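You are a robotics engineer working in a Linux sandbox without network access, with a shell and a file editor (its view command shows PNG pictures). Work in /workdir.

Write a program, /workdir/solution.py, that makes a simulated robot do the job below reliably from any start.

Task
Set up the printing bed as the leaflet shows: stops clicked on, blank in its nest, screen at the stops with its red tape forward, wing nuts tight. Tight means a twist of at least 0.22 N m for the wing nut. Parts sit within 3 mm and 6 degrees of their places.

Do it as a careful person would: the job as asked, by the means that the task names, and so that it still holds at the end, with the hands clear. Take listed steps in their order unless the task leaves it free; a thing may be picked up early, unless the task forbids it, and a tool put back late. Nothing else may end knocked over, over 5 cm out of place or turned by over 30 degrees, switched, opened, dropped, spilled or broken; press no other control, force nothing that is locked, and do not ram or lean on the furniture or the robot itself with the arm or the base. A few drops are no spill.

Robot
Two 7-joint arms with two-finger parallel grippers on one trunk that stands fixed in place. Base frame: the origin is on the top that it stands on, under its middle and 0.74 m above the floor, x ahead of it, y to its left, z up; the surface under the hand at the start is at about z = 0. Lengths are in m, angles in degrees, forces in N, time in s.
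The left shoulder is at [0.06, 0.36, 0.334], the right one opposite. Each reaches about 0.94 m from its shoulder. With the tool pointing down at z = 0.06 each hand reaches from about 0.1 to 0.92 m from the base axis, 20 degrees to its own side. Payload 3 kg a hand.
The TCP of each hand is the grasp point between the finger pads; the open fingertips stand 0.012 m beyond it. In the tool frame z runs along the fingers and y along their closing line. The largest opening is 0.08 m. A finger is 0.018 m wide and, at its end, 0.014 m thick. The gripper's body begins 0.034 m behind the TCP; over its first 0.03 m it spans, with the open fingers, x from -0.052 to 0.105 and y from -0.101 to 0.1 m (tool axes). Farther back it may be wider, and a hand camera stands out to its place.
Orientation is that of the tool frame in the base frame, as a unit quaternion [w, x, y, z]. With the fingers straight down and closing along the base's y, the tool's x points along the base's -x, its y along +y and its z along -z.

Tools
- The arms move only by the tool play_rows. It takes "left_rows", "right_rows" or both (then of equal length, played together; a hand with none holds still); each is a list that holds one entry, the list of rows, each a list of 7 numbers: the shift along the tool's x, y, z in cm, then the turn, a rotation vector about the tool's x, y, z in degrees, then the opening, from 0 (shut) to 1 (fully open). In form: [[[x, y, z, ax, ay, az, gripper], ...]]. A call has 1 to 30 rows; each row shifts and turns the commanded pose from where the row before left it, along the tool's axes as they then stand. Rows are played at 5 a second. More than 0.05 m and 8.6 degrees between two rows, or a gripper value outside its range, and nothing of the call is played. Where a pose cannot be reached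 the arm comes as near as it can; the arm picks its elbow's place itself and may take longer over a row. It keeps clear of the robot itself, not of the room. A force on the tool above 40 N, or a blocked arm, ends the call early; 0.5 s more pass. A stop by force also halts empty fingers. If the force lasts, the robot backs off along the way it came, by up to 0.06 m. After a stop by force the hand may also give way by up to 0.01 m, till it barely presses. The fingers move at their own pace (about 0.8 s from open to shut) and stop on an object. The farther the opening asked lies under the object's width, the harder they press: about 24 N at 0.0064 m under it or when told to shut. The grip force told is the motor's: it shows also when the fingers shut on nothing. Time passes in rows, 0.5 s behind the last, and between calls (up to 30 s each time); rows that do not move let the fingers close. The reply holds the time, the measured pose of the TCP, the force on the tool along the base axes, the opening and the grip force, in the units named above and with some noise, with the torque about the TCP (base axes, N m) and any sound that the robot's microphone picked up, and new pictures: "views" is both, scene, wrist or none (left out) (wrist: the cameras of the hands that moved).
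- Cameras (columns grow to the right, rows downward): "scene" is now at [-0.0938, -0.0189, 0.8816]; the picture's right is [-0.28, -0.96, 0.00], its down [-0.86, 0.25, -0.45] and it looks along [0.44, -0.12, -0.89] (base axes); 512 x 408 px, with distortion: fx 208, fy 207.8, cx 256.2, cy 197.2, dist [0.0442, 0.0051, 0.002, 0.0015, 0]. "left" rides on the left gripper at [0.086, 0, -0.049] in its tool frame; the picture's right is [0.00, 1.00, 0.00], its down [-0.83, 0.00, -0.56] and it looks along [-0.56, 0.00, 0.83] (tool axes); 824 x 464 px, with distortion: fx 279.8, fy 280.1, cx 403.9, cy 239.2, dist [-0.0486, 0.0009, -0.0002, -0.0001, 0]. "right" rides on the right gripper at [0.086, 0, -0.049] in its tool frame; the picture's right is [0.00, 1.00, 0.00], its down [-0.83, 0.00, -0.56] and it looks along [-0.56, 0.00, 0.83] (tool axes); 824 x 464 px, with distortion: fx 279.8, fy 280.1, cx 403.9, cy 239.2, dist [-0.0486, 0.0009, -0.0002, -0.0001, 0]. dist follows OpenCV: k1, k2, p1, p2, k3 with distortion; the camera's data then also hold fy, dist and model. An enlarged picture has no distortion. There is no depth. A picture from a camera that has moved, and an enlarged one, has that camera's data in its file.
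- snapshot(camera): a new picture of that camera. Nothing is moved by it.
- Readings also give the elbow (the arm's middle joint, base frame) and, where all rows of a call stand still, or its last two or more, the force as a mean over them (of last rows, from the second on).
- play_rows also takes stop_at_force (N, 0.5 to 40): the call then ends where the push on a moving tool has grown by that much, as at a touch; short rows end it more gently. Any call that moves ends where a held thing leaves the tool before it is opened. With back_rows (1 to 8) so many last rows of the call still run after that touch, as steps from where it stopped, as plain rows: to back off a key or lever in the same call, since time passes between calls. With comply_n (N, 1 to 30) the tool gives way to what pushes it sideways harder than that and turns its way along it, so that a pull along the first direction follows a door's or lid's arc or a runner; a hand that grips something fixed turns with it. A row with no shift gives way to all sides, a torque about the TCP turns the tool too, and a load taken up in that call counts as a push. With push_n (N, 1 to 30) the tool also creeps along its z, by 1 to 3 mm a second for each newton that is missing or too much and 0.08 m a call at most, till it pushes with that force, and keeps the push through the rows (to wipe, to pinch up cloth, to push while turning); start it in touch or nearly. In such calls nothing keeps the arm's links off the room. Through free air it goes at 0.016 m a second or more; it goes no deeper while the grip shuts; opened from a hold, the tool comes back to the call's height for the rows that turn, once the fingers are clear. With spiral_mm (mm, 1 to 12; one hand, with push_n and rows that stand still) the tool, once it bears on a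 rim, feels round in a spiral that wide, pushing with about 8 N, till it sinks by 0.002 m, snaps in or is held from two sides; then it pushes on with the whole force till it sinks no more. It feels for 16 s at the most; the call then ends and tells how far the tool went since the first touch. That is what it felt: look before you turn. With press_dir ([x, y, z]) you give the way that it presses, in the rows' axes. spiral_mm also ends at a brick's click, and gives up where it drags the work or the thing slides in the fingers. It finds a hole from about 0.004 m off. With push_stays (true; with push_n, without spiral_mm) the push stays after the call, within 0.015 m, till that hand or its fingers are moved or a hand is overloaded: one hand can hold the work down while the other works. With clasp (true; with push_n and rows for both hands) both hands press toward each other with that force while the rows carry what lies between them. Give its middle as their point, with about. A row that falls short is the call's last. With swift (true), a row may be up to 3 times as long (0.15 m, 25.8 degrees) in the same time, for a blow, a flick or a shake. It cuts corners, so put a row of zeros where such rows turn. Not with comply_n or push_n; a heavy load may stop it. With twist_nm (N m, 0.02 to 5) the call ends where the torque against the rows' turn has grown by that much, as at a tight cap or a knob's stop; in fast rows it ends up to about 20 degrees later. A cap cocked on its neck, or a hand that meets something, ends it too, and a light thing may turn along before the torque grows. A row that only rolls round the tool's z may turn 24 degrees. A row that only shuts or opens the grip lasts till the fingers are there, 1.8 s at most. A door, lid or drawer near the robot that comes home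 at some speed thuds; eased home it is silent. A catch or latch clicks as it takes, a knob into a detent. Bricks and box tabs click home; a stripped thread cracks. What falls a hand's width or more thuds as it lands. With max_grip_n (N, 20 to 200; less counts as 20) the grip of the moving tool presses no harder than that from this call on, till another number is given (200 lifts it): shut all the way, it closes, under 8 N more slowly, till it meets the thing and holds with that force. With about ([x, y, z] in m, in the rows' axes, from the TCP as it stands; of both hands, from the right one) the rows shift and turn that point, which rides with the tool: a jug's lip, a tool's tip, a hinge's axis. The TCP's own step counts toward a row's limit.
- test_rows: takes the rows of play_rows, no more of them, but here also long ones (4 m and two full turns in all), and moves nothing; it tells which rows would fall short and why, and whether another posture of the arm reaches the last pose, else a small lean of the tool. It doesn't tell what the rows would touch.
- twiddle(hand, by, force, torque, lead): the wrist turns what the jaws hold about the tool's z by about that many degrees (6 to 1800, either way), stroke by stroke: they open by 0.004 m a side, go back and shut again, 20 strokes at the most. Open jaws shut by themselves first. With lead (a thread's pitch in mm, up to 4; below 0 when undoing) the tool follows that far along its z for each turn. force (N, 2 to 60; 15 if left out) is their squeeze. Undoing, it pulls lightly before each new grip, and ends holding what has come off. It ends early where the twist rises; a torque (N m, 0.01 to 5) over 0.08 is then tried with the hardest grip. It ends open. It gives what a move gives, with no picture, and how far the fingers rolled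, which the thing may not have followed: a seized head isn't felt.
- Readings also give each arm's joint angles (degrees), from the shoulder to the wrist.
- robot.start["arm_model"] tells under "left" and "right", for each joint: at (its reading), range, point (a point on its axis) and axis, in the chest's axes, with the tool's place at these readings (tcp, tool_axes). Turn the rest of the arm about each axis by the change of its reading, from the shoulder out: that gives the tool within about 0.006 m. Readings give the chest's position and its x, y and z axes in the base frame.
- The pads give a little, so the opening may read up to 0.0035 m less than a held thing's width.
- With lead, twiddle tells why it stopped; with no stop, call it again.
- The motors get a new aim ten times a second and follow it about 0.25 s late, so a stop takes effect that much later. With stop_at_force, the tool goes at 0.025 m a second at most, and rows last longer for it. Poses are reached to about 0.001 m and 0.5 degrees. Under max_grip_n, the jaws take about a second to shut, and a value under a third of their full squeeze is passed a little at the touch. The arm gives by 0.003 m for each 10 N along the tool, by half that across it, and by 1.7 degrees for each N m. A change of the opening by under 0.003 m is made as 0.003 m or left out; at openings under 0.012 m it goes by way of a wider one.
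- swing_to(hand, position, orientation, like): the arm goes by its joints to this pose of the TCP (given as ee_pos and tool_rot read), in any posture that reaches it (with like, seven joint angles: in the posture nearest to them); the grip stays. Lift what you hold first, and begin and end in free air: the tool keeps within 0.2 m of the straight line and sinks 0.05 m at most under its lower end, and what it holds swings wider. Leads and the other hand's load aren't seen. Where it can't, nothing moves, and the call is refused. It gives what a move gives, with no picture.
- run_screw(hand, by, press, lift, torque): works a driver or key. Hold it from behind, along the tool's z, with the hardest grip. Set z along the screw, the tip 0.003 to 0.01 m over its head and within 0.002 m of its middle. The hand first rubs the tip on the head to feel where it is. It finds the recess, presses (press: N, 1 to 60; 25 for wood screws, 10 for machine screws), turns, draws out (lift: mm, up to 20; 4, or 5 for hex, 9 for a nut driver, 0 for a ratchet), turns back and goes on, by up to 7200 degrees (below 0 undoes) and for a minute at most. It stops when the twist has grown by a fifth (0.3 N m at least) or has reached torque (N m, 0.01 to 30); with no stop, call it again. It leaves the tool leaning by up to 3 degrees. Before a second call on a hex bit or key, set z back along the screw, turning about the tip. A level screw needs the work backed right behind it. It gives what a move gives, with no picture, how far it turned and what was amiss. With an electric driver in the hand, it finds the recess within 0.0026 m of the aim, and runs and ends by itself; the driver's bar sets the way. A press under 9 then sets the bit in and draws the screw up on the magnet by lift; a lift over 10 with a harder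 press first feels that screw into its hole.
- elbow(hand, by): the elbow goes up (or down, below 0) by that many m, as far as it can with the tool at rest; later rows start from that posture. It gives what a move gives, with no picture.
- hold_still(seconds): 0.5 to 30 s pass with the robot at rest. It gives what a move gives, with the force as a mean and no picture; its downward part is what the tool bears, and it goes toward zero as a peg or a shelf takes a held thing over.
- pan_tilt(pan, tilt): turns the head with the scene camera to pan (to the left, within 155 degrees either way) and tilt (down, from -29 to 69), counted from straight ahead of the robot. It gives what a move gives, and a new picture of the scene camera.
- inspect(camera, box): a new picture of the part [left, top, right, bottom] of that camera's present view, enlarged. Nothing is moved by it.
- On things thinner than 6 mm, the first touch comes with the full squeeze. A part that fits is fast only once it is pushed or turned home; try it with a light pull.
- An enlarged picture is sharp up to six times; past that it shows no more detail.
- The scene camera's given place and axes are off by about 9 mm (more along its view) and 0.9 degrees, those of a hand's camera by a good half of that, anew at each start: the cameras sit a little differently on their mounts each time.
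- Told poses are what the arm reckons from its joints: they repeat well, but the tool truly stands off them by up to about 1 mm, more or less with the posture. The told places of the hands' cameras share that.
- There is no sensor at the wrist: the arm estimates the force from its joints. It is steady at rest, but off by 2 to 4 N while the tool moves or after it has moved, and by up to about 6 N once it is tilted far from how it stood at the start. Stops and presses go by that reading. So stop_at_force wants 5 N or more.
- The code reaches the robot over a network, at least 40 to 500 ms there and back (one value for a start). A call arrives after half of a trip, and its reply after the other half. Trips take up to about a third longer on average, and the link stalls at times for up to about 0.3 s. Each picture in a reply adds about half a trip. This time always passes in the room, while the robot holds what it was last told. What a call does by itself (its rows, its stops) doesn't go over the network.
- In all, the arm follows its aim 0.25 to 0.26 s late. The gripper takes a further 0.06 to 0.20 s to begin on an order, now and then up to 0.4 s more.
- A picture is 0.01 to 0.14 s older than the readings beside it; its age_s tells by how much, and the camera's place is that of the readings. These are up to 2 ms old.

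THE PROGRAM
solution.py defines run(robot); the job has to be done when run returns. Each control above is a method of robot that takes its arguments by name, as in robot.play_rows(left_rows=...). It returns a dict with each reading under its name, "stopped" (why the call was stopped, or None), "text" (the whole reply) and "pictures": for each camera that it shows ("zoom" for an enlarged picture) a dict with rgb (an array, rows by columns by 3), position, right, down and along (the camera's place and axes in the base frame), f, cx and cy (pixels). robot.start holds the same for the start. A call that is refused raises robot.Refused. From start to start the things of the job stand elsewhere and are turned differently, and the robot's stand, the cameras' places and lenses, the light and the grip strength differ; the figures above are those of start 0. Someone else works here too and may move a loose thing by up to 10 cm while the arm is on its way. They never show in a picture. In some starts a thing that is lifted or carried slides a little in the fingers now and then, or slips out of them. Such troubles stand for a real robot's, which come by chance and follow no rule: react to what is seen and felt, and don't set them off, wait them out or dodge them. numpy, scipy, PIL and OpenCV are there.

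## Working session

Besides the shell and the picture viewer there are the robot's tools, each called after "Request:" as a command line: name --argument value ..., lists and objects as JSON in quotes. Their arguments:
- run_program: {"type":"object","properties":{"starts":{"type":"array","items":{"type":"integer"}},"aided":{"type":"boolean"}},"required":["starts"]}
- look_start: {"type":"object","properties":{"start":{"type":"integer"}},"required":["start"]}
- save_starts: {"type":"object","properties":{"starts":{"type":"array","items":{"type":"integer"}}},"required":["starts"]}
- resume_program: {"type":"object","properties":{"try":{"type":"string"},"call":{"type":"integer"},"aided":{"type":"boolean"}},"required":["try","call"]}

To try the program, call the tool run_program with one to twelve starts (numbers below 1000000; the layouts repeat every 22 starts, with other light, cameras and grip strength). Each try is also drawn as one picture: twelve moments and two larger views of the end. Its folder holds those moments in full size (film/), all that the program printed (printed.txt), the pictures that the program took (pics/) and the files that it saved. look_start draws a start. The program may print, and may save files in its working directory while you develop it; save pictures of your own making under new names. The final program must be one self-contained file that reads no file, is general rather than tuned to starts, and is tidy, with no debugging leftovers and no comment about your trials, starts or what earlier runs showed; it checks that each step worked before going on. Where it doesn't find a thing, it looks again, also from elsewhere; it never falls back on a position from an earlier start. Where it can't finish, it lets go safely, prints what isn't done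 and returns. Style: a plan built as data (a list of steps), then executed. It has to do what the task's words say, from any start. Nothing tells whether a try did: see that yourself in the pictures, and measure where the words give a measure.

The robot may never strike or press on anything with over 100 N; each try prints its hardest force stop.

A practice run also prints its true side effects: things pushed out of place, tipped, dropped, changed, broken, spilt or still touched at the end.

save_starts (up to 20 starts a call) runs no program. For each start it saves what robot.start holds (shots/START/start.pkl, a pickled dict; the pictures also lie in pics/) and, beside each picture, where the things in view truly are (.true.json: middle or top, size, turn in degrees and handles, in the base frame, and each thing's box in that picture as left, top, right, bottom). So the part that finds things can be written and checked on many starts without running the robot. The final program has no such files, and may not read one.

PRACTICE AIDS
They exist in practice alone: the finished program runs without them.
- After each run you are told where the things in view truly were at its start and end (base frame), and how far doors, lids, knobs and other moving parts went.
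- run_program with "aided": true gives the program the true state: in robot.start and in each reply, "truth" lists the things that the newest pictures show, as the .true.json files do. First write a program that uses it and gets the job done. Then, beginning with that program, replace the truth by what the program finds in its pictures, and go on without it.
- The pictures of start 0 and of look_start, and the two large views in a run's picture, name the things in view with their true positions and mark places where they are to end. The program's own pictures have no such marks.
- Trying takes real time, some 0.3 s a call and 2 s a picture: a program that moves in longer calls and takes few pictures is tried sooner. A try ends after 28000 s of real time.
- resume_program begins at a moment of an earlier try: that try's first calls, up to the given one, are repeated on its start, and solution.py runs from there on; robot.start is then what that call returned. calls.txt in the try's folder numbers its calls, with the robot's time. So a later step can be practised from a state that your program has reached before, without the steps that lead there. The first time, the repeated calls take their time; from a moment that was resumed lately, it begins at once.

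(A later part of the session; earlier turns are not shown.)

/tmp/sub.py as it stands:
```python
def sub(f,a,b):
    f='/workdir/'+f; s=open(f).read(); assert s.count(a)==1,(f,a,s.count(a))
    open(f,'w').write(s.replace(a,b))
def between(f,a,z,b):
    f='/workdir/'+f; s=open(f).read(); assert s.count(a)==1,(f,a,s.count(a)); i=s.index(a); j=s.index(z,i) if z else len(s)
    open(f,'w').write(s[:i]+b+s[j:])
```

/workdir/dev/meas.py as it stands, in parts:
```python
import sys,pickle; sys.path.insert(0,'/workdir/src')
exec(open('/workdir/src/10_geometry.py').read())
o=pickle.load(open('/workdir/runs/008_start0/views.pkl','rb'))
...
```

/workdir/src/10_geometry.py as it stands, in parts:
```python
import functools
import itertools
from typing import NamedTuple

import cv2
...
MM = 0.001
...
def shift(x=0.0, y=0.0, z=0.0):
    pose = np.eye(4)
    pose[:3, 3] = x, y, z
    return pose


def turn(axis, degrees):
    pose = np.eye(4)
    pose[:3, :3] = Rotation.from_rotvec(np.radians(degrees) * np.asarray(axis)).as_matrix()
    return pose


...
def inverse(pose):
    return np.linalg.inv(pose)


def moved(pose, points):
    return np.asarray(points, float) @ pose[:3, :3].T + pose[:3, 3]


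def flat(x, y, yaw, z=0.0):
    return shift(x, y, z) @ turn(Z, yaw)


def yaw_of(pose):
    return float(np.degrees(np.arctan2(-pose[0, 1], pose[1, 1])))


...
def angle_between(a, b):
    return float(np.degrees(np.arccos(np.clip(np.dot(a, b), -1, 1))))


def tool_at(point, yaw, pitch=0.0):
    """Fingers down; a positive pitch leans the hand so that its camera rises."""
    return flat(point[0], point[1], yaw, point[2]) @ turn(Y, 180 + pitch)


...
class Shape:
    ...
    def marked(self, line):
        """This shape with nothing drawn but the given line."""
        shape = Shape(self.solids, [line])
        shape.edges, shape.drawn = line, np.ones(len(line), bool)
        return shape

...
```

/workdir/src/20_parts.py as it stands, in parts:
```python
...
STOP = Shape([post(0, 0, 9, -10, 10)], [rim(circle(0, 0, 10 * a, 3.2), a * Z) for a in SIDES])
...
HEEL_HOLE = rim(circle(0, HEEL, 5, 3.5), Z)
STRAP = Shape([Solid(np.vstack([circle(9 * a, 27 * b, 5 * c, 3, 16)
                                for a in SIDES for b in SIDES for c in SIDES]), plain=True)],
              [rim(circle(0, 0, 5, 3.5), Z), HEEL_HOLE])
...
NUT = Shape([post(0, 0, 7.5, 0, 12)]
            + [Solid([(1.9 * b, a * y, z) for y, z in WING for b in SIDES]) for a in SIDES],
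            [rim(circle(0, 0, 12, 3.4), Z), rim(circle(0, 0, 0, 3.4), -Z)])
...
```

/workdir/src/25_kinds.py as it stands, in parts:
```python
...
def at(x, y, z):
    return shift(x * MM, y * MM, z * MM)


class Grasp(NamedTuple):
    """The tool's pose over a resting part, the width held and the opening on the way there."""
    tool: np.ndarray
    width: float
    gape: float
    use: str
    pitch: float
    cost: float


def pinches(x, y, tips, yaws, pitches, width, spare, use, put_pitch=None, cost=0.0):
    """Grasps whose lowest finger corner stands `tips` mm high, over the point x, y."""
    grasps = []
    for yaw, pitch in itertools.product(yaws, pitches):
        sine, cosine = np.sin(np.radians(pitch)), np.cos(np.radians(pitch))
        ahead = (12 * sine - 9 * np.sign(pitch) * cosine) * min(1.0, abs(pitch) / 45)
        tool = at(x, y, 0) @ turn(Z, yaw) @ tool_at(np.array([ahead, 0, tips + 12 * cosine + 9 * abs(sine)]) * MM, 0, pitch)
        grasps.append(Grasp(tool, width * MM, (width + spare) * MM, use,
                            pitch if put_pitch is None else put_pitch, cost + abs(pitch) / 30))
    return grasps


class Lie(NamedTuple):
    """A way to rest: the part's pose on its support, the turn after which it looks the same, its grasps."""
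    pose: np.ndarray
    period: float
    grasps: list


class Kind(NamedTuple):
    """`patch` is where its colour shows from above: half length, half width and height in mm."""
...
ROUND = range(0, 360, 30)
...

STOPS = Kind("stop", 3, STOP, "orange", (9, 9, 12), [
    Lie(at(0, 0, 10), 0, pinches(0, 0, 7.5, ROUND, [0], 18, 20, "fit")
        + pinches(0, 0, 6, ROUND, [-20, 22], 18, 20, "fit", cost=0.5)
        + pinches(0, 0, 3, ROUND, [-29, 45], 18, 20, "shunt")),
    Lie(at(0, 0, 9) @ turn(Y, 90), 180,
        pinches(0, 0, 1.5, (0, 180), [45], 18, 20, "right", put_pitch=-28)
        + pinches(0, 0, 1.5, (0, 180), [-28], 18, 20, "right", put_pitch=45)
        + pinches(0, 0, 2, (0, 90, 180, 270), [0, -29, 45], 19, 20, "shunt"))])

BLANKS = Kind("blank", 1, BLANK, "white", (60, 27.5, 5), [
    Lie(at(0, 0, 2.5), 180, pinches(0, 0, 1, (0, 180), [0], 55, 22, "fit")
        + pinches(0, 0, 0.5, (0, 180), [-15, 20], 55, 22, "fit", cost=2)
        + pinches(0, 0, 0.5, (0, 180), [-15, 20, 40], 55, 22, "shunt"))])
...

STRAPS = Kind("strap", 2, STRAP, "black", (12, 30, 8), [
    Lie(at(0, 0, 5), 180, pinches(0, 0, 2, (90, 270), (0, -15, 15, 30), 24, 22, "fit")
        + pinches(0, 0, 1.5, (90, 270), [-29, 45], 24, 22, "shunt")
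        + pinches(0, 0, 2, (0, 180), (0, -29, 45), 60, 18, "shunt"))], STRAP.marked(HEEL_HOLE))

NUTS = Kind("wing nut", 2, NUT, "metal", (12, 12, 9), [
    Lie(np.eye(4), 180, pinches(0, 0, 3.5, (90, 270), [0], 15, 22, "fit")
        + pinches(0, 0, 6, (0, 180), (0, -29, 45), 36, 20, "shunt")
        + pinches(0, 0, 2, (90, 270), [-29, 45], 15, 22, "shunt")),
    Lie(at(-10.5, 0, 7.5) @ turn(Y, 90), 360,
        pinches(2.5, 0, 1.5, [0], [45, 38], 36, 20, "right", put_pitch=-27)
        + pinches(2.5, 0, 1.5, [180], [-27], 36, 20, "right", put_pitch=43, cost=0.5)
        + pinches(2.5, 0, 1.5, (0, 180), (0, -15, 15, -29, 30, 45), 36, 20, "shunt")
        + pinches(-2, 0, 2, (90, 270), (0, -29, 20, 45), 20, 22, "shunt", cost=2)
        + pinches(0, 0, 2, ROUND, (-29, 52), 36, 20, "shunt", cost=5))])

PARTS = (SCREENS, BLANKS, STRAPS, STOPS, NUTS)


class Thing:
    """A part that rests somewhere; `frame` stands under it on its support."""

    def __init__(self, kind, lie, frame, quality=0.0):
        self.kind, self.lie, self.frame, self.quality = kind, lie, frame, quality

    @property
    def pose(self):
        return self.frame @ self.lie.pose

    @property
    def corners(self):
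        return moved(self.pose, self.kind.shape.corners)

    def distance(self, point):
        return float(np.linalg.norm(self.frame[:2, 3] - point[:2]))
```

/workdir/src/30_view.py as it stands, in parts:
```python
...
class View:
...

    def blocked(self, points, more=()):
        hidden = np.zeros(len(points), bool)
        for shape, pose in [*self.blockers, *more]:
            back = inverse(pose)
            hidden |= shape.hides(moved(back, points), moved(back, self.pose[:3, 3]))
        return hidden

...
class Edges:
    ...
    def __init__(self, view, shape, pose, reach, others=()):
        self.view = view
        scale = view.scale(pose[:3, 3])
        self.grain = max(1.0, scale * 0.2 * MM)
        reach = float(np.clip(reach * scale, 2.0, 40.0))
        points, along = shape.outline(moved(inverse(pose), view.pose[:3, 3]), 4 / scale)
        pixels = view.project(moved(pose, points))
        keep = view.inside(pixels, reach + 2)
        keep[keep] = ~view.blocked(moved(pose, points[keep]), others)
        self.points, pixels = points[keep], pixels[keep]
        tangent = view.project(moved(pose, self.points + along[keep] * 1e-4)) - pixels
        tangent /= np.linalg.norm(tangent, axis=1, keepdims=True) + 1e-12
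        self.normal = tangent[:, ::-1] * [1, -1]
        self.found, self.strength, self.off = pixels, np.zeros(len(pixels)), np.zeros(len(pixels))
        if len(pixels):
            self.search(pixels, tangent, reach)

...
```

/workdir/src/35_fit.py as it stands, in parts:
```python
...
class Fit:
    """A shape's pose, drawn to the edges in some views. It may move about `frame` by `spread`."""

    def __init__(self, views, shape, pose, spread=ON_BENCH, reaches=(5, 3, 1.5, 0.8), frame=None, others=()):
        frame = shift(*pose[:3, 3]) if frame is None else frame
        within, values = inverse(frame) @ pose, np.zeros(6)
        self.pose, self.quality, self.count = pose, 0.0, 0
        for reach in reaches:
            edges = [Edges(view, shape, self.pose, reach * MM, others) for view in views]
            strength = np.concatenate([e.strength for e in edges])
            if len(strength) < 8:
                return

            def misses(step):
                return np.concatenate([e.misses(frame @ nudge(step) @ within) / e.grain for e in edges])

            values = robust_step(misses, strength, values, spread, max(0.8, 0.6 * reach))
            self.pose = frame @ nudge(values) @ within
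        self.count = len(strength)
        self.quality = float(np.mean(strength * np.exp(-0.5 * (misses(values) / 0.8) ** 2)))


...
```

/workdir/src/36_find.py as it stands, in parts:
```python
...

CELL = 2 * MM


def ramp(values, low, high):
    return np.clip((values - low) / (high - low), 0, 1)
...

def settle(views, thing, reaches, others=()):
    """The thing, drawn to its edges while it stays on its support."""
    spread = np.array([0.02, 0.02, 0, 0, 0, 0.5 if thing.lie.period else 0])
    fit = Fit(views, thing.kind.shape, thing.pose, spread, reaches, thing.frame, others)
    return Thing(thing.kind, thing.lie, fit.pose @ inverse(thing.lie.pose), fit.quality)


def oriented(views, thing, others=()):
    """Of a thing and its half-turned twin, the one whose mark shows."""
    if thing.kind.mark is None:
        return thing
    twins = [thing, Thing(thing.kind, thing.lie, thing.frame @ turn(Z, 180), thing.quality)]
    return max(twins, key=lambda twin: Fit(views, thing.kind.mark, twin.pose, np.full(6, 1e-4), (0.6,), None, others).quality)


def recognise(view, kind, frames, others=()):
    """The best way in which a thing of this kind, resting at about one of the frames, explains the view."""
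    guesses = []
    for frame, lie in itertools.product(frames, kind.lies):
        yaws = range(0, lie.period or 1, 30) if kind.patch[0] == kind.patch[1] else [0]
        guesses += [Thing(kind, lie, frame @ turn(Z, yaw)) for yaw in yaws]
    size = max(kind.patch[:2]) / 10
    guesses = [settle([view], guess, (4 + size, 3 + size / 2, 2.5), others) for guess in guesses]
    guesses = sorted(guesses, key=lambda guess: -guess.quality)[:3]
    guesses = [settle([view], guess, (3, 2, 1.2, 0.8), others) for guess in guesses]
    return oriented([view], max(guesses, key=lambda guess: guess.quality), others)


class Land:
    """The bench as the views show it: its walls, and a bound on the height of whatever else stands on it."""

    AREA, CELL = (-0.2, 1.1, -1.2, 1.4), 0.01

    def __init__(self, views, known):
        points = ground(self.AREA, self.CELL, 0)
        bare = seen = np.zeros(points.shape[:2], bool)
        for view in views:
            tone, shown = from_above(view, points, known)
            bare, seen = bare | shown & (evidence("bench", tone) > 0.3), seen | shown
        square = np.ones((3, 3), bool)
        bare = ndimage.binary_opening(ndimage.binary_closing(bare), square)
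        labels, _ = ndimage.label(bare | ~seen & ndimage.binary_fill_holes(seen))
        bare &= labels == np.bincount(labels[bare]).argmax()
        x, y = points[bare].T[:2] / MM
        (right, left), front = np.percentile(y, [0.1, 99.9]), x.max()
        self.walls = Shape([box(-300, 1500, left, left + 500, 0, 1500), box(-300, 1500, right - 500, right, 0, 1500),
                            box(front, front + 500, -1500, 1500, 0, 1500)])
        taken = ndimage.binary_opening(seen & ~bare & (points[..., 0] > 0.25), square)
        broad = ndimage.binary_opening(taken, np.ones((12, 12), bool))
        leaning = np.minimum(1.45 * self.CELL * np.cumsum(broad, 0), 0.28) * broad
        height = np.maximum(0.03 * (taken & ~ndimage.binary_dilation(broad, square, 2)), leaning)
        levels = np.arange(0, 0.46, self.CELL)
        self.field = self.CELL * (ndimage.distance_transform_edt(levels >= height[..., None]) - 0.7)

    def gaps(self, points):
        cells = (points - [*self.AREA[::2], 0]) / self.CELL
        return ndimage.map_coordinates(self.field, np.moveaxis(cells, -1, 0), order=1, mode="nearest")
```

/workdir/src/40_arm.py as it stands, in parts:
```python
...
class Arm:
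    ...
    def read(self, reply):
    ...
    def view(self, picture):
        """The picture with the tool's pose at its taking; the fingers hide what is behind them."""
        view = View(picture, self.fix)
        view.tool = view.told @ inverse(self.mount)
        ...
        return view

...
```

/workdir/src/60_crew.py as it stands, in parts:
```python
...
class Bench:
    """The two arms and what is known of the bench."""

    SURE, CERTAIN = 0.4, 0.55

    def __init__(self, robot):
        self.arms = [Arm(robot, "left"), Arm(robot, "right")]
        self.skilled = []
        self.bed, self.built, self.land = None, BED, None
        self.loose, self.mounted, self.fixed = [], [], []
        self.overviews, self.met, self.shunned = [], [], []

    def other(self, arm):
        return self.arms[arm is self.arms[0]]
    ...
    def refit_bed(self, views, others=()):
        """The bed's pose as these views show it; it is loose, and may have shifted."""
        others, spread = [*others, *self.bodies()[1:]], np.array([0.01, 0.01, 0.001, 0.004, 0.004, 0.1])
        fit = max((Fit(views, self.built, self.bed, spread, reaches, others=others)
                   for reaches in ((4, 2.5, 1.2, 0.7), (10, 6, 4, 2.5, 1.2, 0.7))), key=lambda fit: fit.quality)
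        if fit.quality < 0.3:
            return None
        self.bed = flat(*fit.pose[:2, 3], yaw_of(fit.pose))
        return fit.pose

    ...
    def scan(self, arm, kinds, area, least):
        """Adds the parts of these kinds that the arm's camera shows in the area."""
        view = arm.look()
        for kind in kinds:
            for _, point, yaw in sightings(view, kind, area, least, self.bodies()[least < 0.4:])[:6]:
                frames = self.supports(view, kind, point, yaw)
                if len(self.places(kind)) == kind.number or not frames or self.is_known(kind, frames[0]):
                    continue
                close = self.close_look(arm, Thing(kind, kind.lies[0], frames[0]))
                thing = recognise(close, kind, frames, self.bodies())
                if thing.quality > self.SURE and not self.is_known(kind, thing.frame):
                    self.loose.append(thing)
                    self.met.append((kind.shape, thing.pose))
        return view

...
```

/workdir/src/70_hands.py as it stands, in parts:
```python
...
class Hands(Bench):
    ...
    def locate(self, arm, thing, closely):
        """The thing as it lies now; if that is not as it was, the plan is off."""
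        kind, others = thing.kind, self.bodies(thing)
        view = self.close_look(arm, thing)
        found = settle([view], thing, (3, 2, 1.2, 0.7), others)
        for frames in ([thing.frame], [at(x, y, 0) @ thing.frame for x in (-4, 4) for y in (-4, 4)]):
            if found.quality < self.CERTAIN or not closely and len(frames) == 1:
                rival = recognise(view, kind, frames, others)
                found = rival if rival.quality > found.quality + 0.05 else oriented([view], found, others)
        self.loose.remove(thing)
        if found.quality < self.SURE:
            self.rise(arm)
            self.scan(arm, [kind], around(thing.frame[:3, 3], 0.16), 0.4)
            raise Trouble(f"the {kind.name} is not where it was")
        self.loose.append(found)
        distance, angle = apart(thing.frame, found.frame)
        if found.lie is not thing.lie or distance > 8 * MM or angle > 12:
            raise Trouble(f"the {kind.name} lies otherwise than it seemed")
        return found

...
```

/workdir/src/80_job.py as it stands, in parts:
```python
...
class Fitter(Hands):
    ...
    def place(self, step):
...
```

```bash
cd /workdir && cat dev/load.py; ls dev; cat dev/t_job.py; ls runs | tail -20; nproc; free -g
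```

```text
import glob,pickle,json,time,sys
for _f in sorted(glob.glob('/workdir/src/[0-8]*.py')): exec(compile(open(_f).read(),_f,'exec'))
np.set_printoptions(precision=3,suppress=True,linewidth=200)
class Fake:
    def __init__(s,n): s.start=pickle.load(open(f'/workdir/shots/{n}/start.pkl','rb'))
def truth(n):
    th={}
    for c in ['scene','left','right']:
        for t in json.load(open(f'/workdir/shots/{n}/pics/000_{c}.true.json'))['things']: th[(t['name'],tuple(t['centre']))]=t
    return list(th.values())
def surveys():
    out={}
    for f in sorted(glob.glob('/workdir/runs/01[01]_start*/survey.pkl')):
        out[int(f.split('start')[1].split('/')[0])]=pickle.load(open(f,'rb'))
    return dict(sorted(out.items()))
def things_of(S):
    th={}
    for s in S:
        T=s[3] if isinstance(s[3],list) else s[3]['things']
        for t in T: th[(t['name'],tuple(t['centre']))]=t
    return list(th.values())
from PIL import Image
def loadpic(f):
    d=json.load(open(f+'.json')); d['rgb']=np.array(Image.open(f+'.png').convert('RGB')); return d
def overlay(v,items,gain=1.3,crop=None,scale=1,dots=4):
    im=np.clip(v.rgb*gain,0,255).astype(np.uint8)[...,::-1].copy()
    if scale!=1: im=cv2.resize(im,None,fx=scale,fy=scale,interpolation=cv2.INTER_CUBIC)
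    cols=[(0,255,255),(0,255,0),(255,0,255),(255,255,0),(0,0,255)]
    allu=[]
    for k,(shape,pose) in enumerate(items):
        pts,_=shape.outline(moved(inverse(pose),v.pose[:3,3]),dots/v.scale(pose[:3,3])/scale)
        u=(v.project(moved(pose,pts))+0.5)*scale-0.5; u=u[(np.abs(u)<4000).all(1)]; allu.append(u)
        for q in u: cv2.circle(im,tuple((q*16).astype(int).tolist()),9,cols[k%5],-1,cv2.LINE_AA,4)
    if crop:
        c=np.vstack(allu).mean(0).astype(int); im=cv2.copyMakeBorder(im,crop,crop,crop,crop,cv2.BORDER_CONSTANT)
        c=np.clip(c,0,np.array(im.shape[1::-1])-2*crop); im=im[c[1]:c[1]+2*crop,c[0]:c[0]+2*crop]
    return im
def sheet(ims,cols,out='/tmp/m.png'):
    h=max(i.shape[0] for i in ims);w=max(i.shape[1] for i in ims)
    W=np.zeros((h*((len(ims)+cols-1)//cols),w*cols,3),np.uint8)
    for k,i in enumerate(ims): W[k//cols*h:k//cols*h+i.shape[0],k%cols*w:k%cols*w+i.shape[1]]=i
    cv2.imwrite(out,W)
col.py
debug.py
devlib.py
load.py
meas.py
meas2.py
t_find.py
t_fit.py
t_job.py
t_land.py
t_map.py
t_plan.py
t_probe.py
t_reach.py
t_tape.py
trace.py
x1.py
x2.py
x3.py
x4.py
x5.py
x6.py
x7.py
x8.py
x9.py
__name__='x'
exec(open('/workdir/dev/t_land.py').read())
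Ss=surveys()
for n in map(int,sys.argv[1:]):
    T=truth(n); rb=Fake(n); b=Fitter(rb); b.skilled=b.arms
    arms,things,land,T=world(n,Ss[n])
    b.land=land; b.bed=[t for t in things if t.kind is BEDS][0].frame; b.loose=[t for t in things if t.kind is not BEDS]
    for step in PLAN:
        for k in range(4):
            t0=time.time(); b.detours=k
            try: H=b.handicaps(step)
            except GiveUp as e: print(e); break
            ways=[w for t in b.spares(step.kind) for w in b.ways([t],H,but=t)]
            w=min(ways,key=lambda w:w.cost); print(n,step.name,w.arm.name,w.grasp.use,round(w.cost,1),round(time.time()-t0,1),end=' | ')
            b.loose.remove(w.thing)
            if w.grasp.use=='fit': break
            w.arm.pose=w.thing.frame@w.grasp.tool; b.load=load=Load(w.arm,w.thing,w.grasp); arm=w.arm
            t0=time.time()
            choices=[(s,y) for s in b.free_spots(arm,np.hypot(*load.kind.patch[:2])*MM) for y in ROUND]
            tools,ths=zip(*(b.landing(*c) for c in choices))
            cost,j=b.rate(arm,[approach(t) for t in tools],load.grasp.gape); best=np.argsort(cost)[:24]
            ways=b.ways([ths[k] for k in best],H,('fit','right'))
            onward=[min([20]+[x.cost for x in ways if x.thing is ths[k]]) for k in best]
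            i=np.argmin(cost[best]+onward); print('put',len(choices)//12,choices[best[i]],round(cost[best[i]],1),round(onward[i],1),round(time.time()-t0,1),end=' | ')
            b.loose.append(ths[best[i]])
        print()
        b.built=b.built.joined(step.kind.shape,step.seat)
019_start2
020_start0
020_start1
020_start2
020_start3
020_start4
020_start5
021_start2
022_start4
023_start5
024_start5
025_start0
025_start10
025_start11
025_start2
025_start6
025_start7
025_start8
025_start9
026_start0
2
               total        used        free      shared  buff/cache   available
Mem:               3           0           3           0           0           3
Swap:              0           0           0
```

```bash
cd /workdir && grep -h "  turn \|twist" runs/025_start11/trace.txt | cut -c1-120 | head -70; grep -h "left the tool" runs/*/trace.txt | cut -c1-200 | sort | uniq | head -5; cat dev/t_land.py | head -40
```

```text
[ 540.9 #403]   turn 160 False False 161 w 14.3 F [ 1.2 -5.2  1.3] T -0.03
[ 551.7 #410]   turn 180 False False 180 w 14.3 F [-1.6 -3.2  4.1] T -0.26
[ 562.5 #417]   turn 180 False False 181 w 14.3 F [-0.7  1.5 -1.1] T 0.04
[ 573.0 #424]   turn 180 False False 180 w 14.3 F [-0.6 -2.1  1.6] T -0.07
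[ 583.4 #431]   turn 180 False False 180 w 14.3 F [-2.2 -0.7 -0.2] T -0.15
[ 593.5 #438]   turn 180 False False 180 w 14.0 F [ 1.5 -2.5  0.4] T -0.23
[ 604.0 #445]   turn 180 False False 181 w 14.3 F [ 2.  -3.3  1.4] T -0.2
[ 614.8 #452]   turn 180 False False 180 w 14.3 F [-3.7 -1.6 -1. ] T -0.16
[ 624.8 #459]   turn 180 False False 180 w 14.3 F [-0.7 -3.5 -1.1] T -0.17
[ 635.4 #466]   turn 180 False False 180 w 14.3 F [-0.2 -2.5  0.4] T -0.01
[ 647.4 #475]    twist -0.03 -0.01 w 14.3
[ 665.9 #493]   turn 180 True False 180 w 14.3 F [-1.9 -2.7  0. ] T -0.2
[ 678.4 #502]    twist -0.13 -0.14 w 14.3
[ 696.2 #520]   turn 181 True False 180 w 14.3 F [-2.3 -3.8 -0.5] T -0.05
[ 708.1 #529]    twist -0.17 -0.16 w 14.3
[ 720.9 #541]    twist 0.04 0.05 w 13.6
[ 727.9 #547]    twist 0.33 0.25 w 14.0
[ 727.9 #547]   turn 182 True True 119 w 14.0 F [-0.8  0.1  1. ] T 0.25
[ 875.3 #654]   turn 159 False False 159 w 14.3 F [-0.9 -1.4 -0.7] T 0.0
[ 886.5 #661]   turn 180 False False 180 w 14.3 F [3.4 0.1 2.2] T 0.0
[ 896.8 #668]   turn 180 False False 180 w 14.3 F [-1.  -1.7  0.3] T -0.1
[ 906.9 #675]   turn 180 False False 181 w 14.3 F [ 3.8 -0.7  0.5] T -0.14
[ 917.5 #682]   turn 180 False False 180 w 14.0 F [-4.6  1.2  3.8] T -0.16
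[ 928.0 #689]   turn 180 False False 180 w 14.0 F [-3.8  0.9  3.6] T -0.09
[ 938.6 #696]   turn 180 False False 180 w 14.0 F [-0.7  1.1  1.8] T -0.08
[ 948.8 #703]   turn 180 False False 180 w 14.0 F [-2.4 -0.6  1.9] T -0.08
[ 959.3 #710]   turn 180 False False 180 w 14.3 F [0.7 0.3 0.9] T -0.17
[ 970.1 #717]   turn 181 False False 181 w 14.0 F [-1.4  0.2  3.5] T -0.12
[ 981.6 #726]    twist -0.18 -0.18 w 14.0
[ 999.4 #744]   turn 180 True False 180 w 14.0 F [-1.8 -1.3  0. ] T -0.12
[1010.9 #753]    twist -0.22 -0.22 w 14.0
[1028.7 #771]   turn 180 True False 180 w 14.0 F [ 0.4 -0.6 -0.4] T -0.06
[1040.1 #780]    twist -0.09 -0.09 w 14.0
[1051.8 #791]    twist 0.19 0.18 w 13.3
[1056.7 #795]    twist 0.31 0.28 w 13.3
[1062.4 #800]    twist 0.22 0.23 w 13.3
[1067.2 #804]    twist 0.35 0.31 w 13.6
[1067.2 #804]   turn 181 True True 119 w 13.6 F [ 1.1 -0.6 -0.9] T 0.31
[ 225.4 #186]   stopped swing_to stopped (right hand): the held thing left the tool; the commanded pose is now the measured one
[ 254.3 #178]   stopped swing_to stopped (left hand): the held thing left the tool; the commanded pose is now the measured one
[ 309.4 #247]   stopped swing_to stopped (left hand): the held thing left the tool; the commanded pose is now the measured one
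[ 341.3 #225]   stopped play_rows stopped in row 4 (left hand): the held thing left the tool; the commanded pose is now the measured one
[ 564.5 #366]   stopped swing_to stopped (left hand): the held thing left the tool; the commanded pose is now the measured one
exec(open('/workdir/dev/load.py').read())
KN={'printing bed':BEDS,'register stop':STOPS,'sign blank':BLANKS,'printing screen':SCREENS,'clamp strap':STRAPS,'wing nut':NUTS}
def true_thing(t):
    k=KN[t['name']]; x,y=t['centre'][:2]
    if k is BEDS: return Thing(k,k.lies[0],flat(x,y,t['yaw'])@shift(y=-0.012))
    if k is NUTS: return Thing(k,k.lies[1],flat(x,y,t['yaw']-90))
    return Thing(k,k.lies[0],flat(x,y,t['yaw'],0.012*(k is BLANKS)))
def world(n,S):
    T=things_of(S); rb=Fake(n); arms={k:Arm(rb,k) for k in ('left','right')}
    things=[true_thing(t) for t in T if t['name'] in KN]
    views=[arms[a].view(p) for a,p,_,_ in S]
    return arms,things,Land(views,[(t.kind.shape,t.pose) for t in things]),T
if __name__=='__main__':
  ims=[]
  for n,S in surveys().items():
    arms,things,land,T=world(n,S)
    im=np.zeros((*land.height.shape,3),np.uint8); im[...,1]=np.clip(land.bare*1500,0,200)+(land.bare>0)*40; im[...,2]=np.clip(land.height*800,0,255)
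    im[...,0]=(land.walls.distance(land.points+[0,0,.1])<0)*160
    im=cv2.resize(im[::-1,::-1],None,fx=2,fy=2,interpolation=cv2.INTER_NEAREST); cv2.putText(im,str(n),(5,20),0,0.6,(255,255,255)); ims.append(im)
    lf=[t for t in T if t['name']=='printing leaflet'][0]; p=flat(*lf['centre'][:2],lf['yaw'])
    pts=moved(p,[[x,-0.0965+0.193*k,0.265*k] for x in (-.21,0,.21) for k in (0,.25,.5,.75,1)])
    print(n,[np.round(s.corners.min(0)[:2],2) for s in land.walls.solids][::2],land.walls.solids[1].corners.max(0)[1].round(2),(land.gaps(pts[None])[0]*1000).round())
  sheet(ims,3)
```

```bash
cd /workdir && cp -r src /tmp/src_025 && cat > /tmp/e1.py <<'EOF'
exec(open('/tmp/sub.py').read())
# ---- kinds
between('src/25_kinds.py','def pinches(','class Lie(', '''def pinches(x, y, tips, yaws, pitches, width, spare, use, flip=0, cost=0.0, back=0):
    """Grasps whose lowest finger corner stands `tips` mm high, over the point x, y or `back` mm short of it.

    The hand's pitch changes by `flip` between taking the part up and setting it down.
    """
    grasps = []
    for yaw, pitch in itertools.product(yaws, pitches):
        sine, cosine = np.sin(np.radians(pitch)), np.cos(np.radians(pitch))
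        ahead = (12 * sine - 9 * np.sign(pitch) * cosine) * min(1.0, abs(pitch) / 45) + back * np.sign(pitch)
        centre = np.array([ahead, 0, tips + 12 * cosine + 9 * abs(sine)]) * MM
        tool = at(x, y, 0) @ turn(Z, yaw) @ tool_at(centre, 0, pitch)
        grasps.append(Grasp(tool, width * MM, (width + spare) * MM, use, pitch + flip, cost + abs(pitch) / 30))
    return grasps


def resting(shape, pose):
    """The pose, shifted so that the shape stands on the level with its middle over the origin."""
    corners = moved(pose, shape.corners)
    low, high = corners.min(0), corners.max(0)
    return shift(*-(low + high)[:2] / 2, -low[2]) @ pose


''')
sub('src/25_kinds.py','''    """The tool's pose over a resting part, the width held and the opening on the way there."""
''','''    """The tool's pose over a resting part, the width held, the opening on the way there, the pitch to set it down at.

    Its use is to "fit" the part to the bed, to "right" it, or to "shunt" it to a better place.
    """
''')
between('src/25_kinds.py','STOPS = Kind(','BLANKS = Kind(','''STOPS = Kind("stop", 3, STOP, "orange", (9, 9, 12), [
    Lie(at(0, 0, 10), 0, pinches(0, 0, 7.5, ROUND, [0], 18, 20, "fit")
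        + pinches(0, 0, 6, ROUND, [-20, 22], 18, 20, "fit", cost=0.5)
        + pinches(0, 0, 3, ROUND, [-29, 45], 18, 20, "shunt")
        + pinches(0, 0, 2, ROUND, [52], 18, 20, "shunt", cost=3, back=4)),
    Lie(at(0, 0, 9) @ turn(Y, 90), 180,
        pinches(0, 0, 1.5, (0, 180), [45], 18, 20, "right", flip=-73)
        + pinches(0, 0, 1.5, (0, 180), [-28], 18, 20, "right", flip=73)
        + pinches(0, 0, 2, (0, 90, 180, 270), [0, -29, 45], 19, 20, "shunt")
        + pinches(0, 0, 2, ROUND, [-29, 52], 26, 20, "shunt", cost=5, back=2))])

''')
between('src/25_kinds.py','STRAPS = Kind(','PARTS = (','''STRAPS = Kind("strap", 2, STRAP, "black", (12, 30, 8), [
    Lie(at(0, 0, 5), 180, pinches(0, 0, 2, (90, 270), (0, -15, 15, 30), 24, 22, "fit")
        + pinches(0, 0, 1.5, (90, 270), [-29, 45], 24, 22, "shunt")
        + pinches(0, 0, 2, (0, 180), (0, -29, 45), 60, 18, "shunt")),
    Lie(at(0, 0, 12) @ turn(Y, 90), 180,
        pinches(0, 0, 4, (0, 180), [40], 60, 18, "right", flip=-68)
        + pinches(0, 0, 4, (0, 180), [-25], 60, 18, "right", flip=68)
        + pinches(0, 0, 8, (90, 270), (0, -29, 45), 10, 20, "shunt")
        + pinches(0, 0, 4, (0, 180), [0], 60, 18, "shunt"))], STRAP.marked(HEEL_HOLE))

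NUT_SHUNTS = (pinches(2.5, 0, 1.5, (0, 180), (0, -15, 15, -29, 30, 45), 36, 20, "shunt")
              + pinches(-2, 0, 2, (90, 270), (0, -29, 20, 45), 20, 22, "shunt", cost=2)
              + pinches(0, 0, 2, ROUND, (-29, 52), 36, 20, "shunt", cost=5)
              + pinches(0, 0, 2, ROUND, [52], 36, 20, "shunt", cost=6, back=4))
NUT_FLIPS = (pinches(2.5, 0, 1.5, [0], [45], 36, 20, "right", flip=-72)
             + pinches(2.5, 0, 1.5, [0], [38], 36, 20, "right", flip=-65)
             + pinches(2.5, 0, 1.5, [180], [-27], 36, 20, "right", flip=70, cost=0.5))

NUTS = Kind("wing nut", 2, NUT, "metal", (12, 12, 9), [
    Lie(np.eye(4), 180, pinches(0, 0, 3.5, (90, 270), [0], 15, 22, "fit")
        + pinches(0, 0, 6, (0, 180), (0, -29, 45), 36, 20, "shunt")
        + pinches(0, 0, 2, (90, 270), [-29, 45], 15, 22, "shunt")),
    *(Lie(resting(NUT, turn(Y, 90) @ turn(Z, roll)), 360, NUT_FLIPS + NUT_SHUNTS) for roll in (0, -19, 19)),
    Lie(resting(NUT, turn(Y, 122)), 360,
        pinches(3.5, 0, 1.5, [0], (10, 25, 45), 36, 20, "right", flip=-38)
        + pinches(3.5, 0, 1.5, [180], (-25, -10, 5), 36, 20, "right", flip=38) + NUT_SHUNTS),
    Lie(resting(NUT, turn(Y, 180)), 180,
        pinches(0, 0, 1.5, (0, 180), [45], 36, 20, "right", flip=-73)
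        + pinches(0, 0, 1.5, (0, 180), [-28], 36, 20, "right", flip=73) + NUT_SHUNTS)])

''')
between('src/25_kinds.py','class Thing:',None,'''class Thing:
    """A part that rests somewhere; `frame` stands under it, and is level unless the part leans on something."""

    def __init__(self, kind, lie, frame, quality=0.0):
        self.kind, self.lie, self.frame, self.quality = kind, lie, frame, quality
        self.pose = frame @ lie.pose
        self.corners = moved(self.pose, kind.shape.corners)
        self.base = flat(*frame[:2, 3], yaw_of(frame), self.corners[:, 2].min())

    def grasps(self):
        """Its lie's grasps; where it leans, also the same ones with a hand that does not lean along."""
        grasps = list(self.lie.grasps)
        if angle_between(self.frame[:3, 2], Z) > 4:
            upright = np.eye(4)
            upright[:3, :3] = self.frame[:3, :3].T @ self.base[:3, :3]
            for grasp in self.lie.grasps:
                pivot = shift(*moved(grasp.tool, 6 * MM * Z))
                tool = pivot @ upright @ inverse(pivot) @ grasp.tool
                grasps.append(grasp._replace(tool=tool, use="shunt", cost=grasp.cost + 1))
        return grasps
''')
# ---- fit
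sub('src/35_fit.py','''    """A shape's pose, drawn to the edges in some views. It may move about `frame` by `spread`."""
''','''    """A shape's pose, drawn to the edges in some views. It may move about `frame` by `spread`.

    `quality` tells how well its edges show, and `bared` the share of them that the others leave in sight.
    """
''')
sub('src/35_fit.py',"self.pose, self.quality, self.count = pose, 0.0, 0","self.pose, self.quality, self.bared = pose, 0.0, 0.0")
sub('src/35_fit.py',"        self.count = len(strength)\n","        self.bared = len(strength) / sum(e.possible for e in edges)\n")
sub('src/30_view.py','''        keep[keep] = ~view.blocked(moved(pose, points[keep]), others)
''','''        keep[keep] = ~view.blocked(moved(pose, points[keep]), view.blockers)
        self.possible = keep.sum()
        keep[keep] = ~view.blocked(moved(pose, points[keep]), others)
''')
sub('src/30_view.py','''    def blocked(self, points, more=()):
        hidden = np.zeros(len(points), bool)
        for shape, pose in [*self.blockers, *more]:
''','''    def blocked(self, points, bodies):
        hidden = np.zeros(len(points), bool)
        for shape, pose in bodies:
''')
# ---- find
between('src/36_find.py','def settle(','def oriented(','''def settle(views, thing, reaches, others=()):
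    """The thing, drawn to its edges while it stays on its support."""
    spread = np.array([0.02, 0.02, 0, 0, 0, 0.5 if thing.lie.period else 0])
    fit = Fit(views, thing.kind.shape, thing.pose, spread, reaches, thing.base, others)
    return Thing(thing.kind, thing.lie, fit.pose @ inverse(thing.lie.pose), fit.quality * min(1, fit.bared / 0.7))


def leaning(view, thing, tilt, reaches, others):
    """The thing, tilted and drawn to its edges, with its lowest corner kept on the support."""
    shape, middle = thing.kind.shape, shift(*thing.corners.mean(0)) @ turn(Z, yaw_of(thing.frame))
    spread = np.array([0.02, 0.02, 0.005, 0.3, 0.3, 0.5])
    pose = Fit([view], shape, middle @ tilt @ inverse(middle) @ thing.pose, spread, reaches, middle, others).pose
    corners = moved(pose, shape.corners)
    low = corners[corners[:, 2].argmin()]
    sight = low - view.pose[:3, 3]
    pose = shift(*sight * (thing.base[2, 3] - low[2]) / sight[2]) @ pose
    return settle([view], Thing(thing.kind, thing.lie, pose @ inverse(thing.lie.pose)), (1.5, 0.8), others)


''')
between('src/36_find.py','def recognise(','class Land:','''def recognise(view, kind, frames, others=()):
    """The best way in which a thing of this kind, resting at about one of the frames, explains the view."""
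    guesses = []
    for frame, lie in itertools.product(frames, kind.lies):
        yaws = range(0, lie.period or 1, 30) if kind.patch[0] == kind.patch[1] else [0]
        guesses += [Thing(kind, lie, frame @ turn(Z, yaw)) for yaw in yaws]
    size = max(kind.patch[:2]) / 10
    rough, fine = (4 + size, 3 + size / 2, 2.5), (3, 2, 1.2, 0.8)
    guesses = sorted((settle([view], guess, rough, others) for guess in guesses), key=QUALITY)[-4:]
    guesses = [settle([view], guess, fine, others) for guess in guesses]
    best = max(guesses, key=QUALITY)
    if best.quality < CERTAIN:
        tilts = [turn(axis, degrees) for axis in (X, Y) for degrees in (-28, -12, 12, 28)]
        rival = max((leaning(view, guess, tilt, rough + fine, others) for guess in guesses for tilt in tilts), key=QUALITY)
        best = rival if rival.quality > best.quality + 0.08 else best
    return oriented([view], best, others)


''')
sub('src/36_find.py',"CELL = 2 * MM\n","CELL = 2 * MM\nQUALITY = operator.attrgetter(\"quality\")\nSURE, CERTAIN = 0.4, 0.55\n")
sub('src/10_geometry.py',"import itertools\n","import itertools\nimport operator\n")
sub('src/36_find.py',"leaning = np.minimum(1.45","sloping = np.minimum(1.45")
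sub('src/36_find.py',"square, 2)), leaning)","square, 2)), sloping)")
EOF
python3 /tmp/e1.py && sed -i 's/self\.SURE/SURE/g; s/self\.CERTAIN/CERTAIN/g; s/key=lambda fit: fit\.quality/key=QUALITY/g' src/*.py && python3 - <<'EOF'
exec(open('/tmp/sub.py').read())
sub('src/60_crew.py','    SURE, CERTAIN = 0.4, 0.55\n\n','')
EOF
grep -n "\.distance(\|blocked(" src/*.py
```

```text
src/10_geometry.py:152:        return np.min([s.distance(points) for s in self.solids], 0)
src/30_view.py:45:    def blocked(self, points, bodies):
src/30_view.py:75:        keep[keep] = ~view.blocked(moved(pose, points[keep]), view.blockers)
src/30_view.py:77:        keep[keep] = ~view.blocked(moved(pose, points[keep]), others)
```

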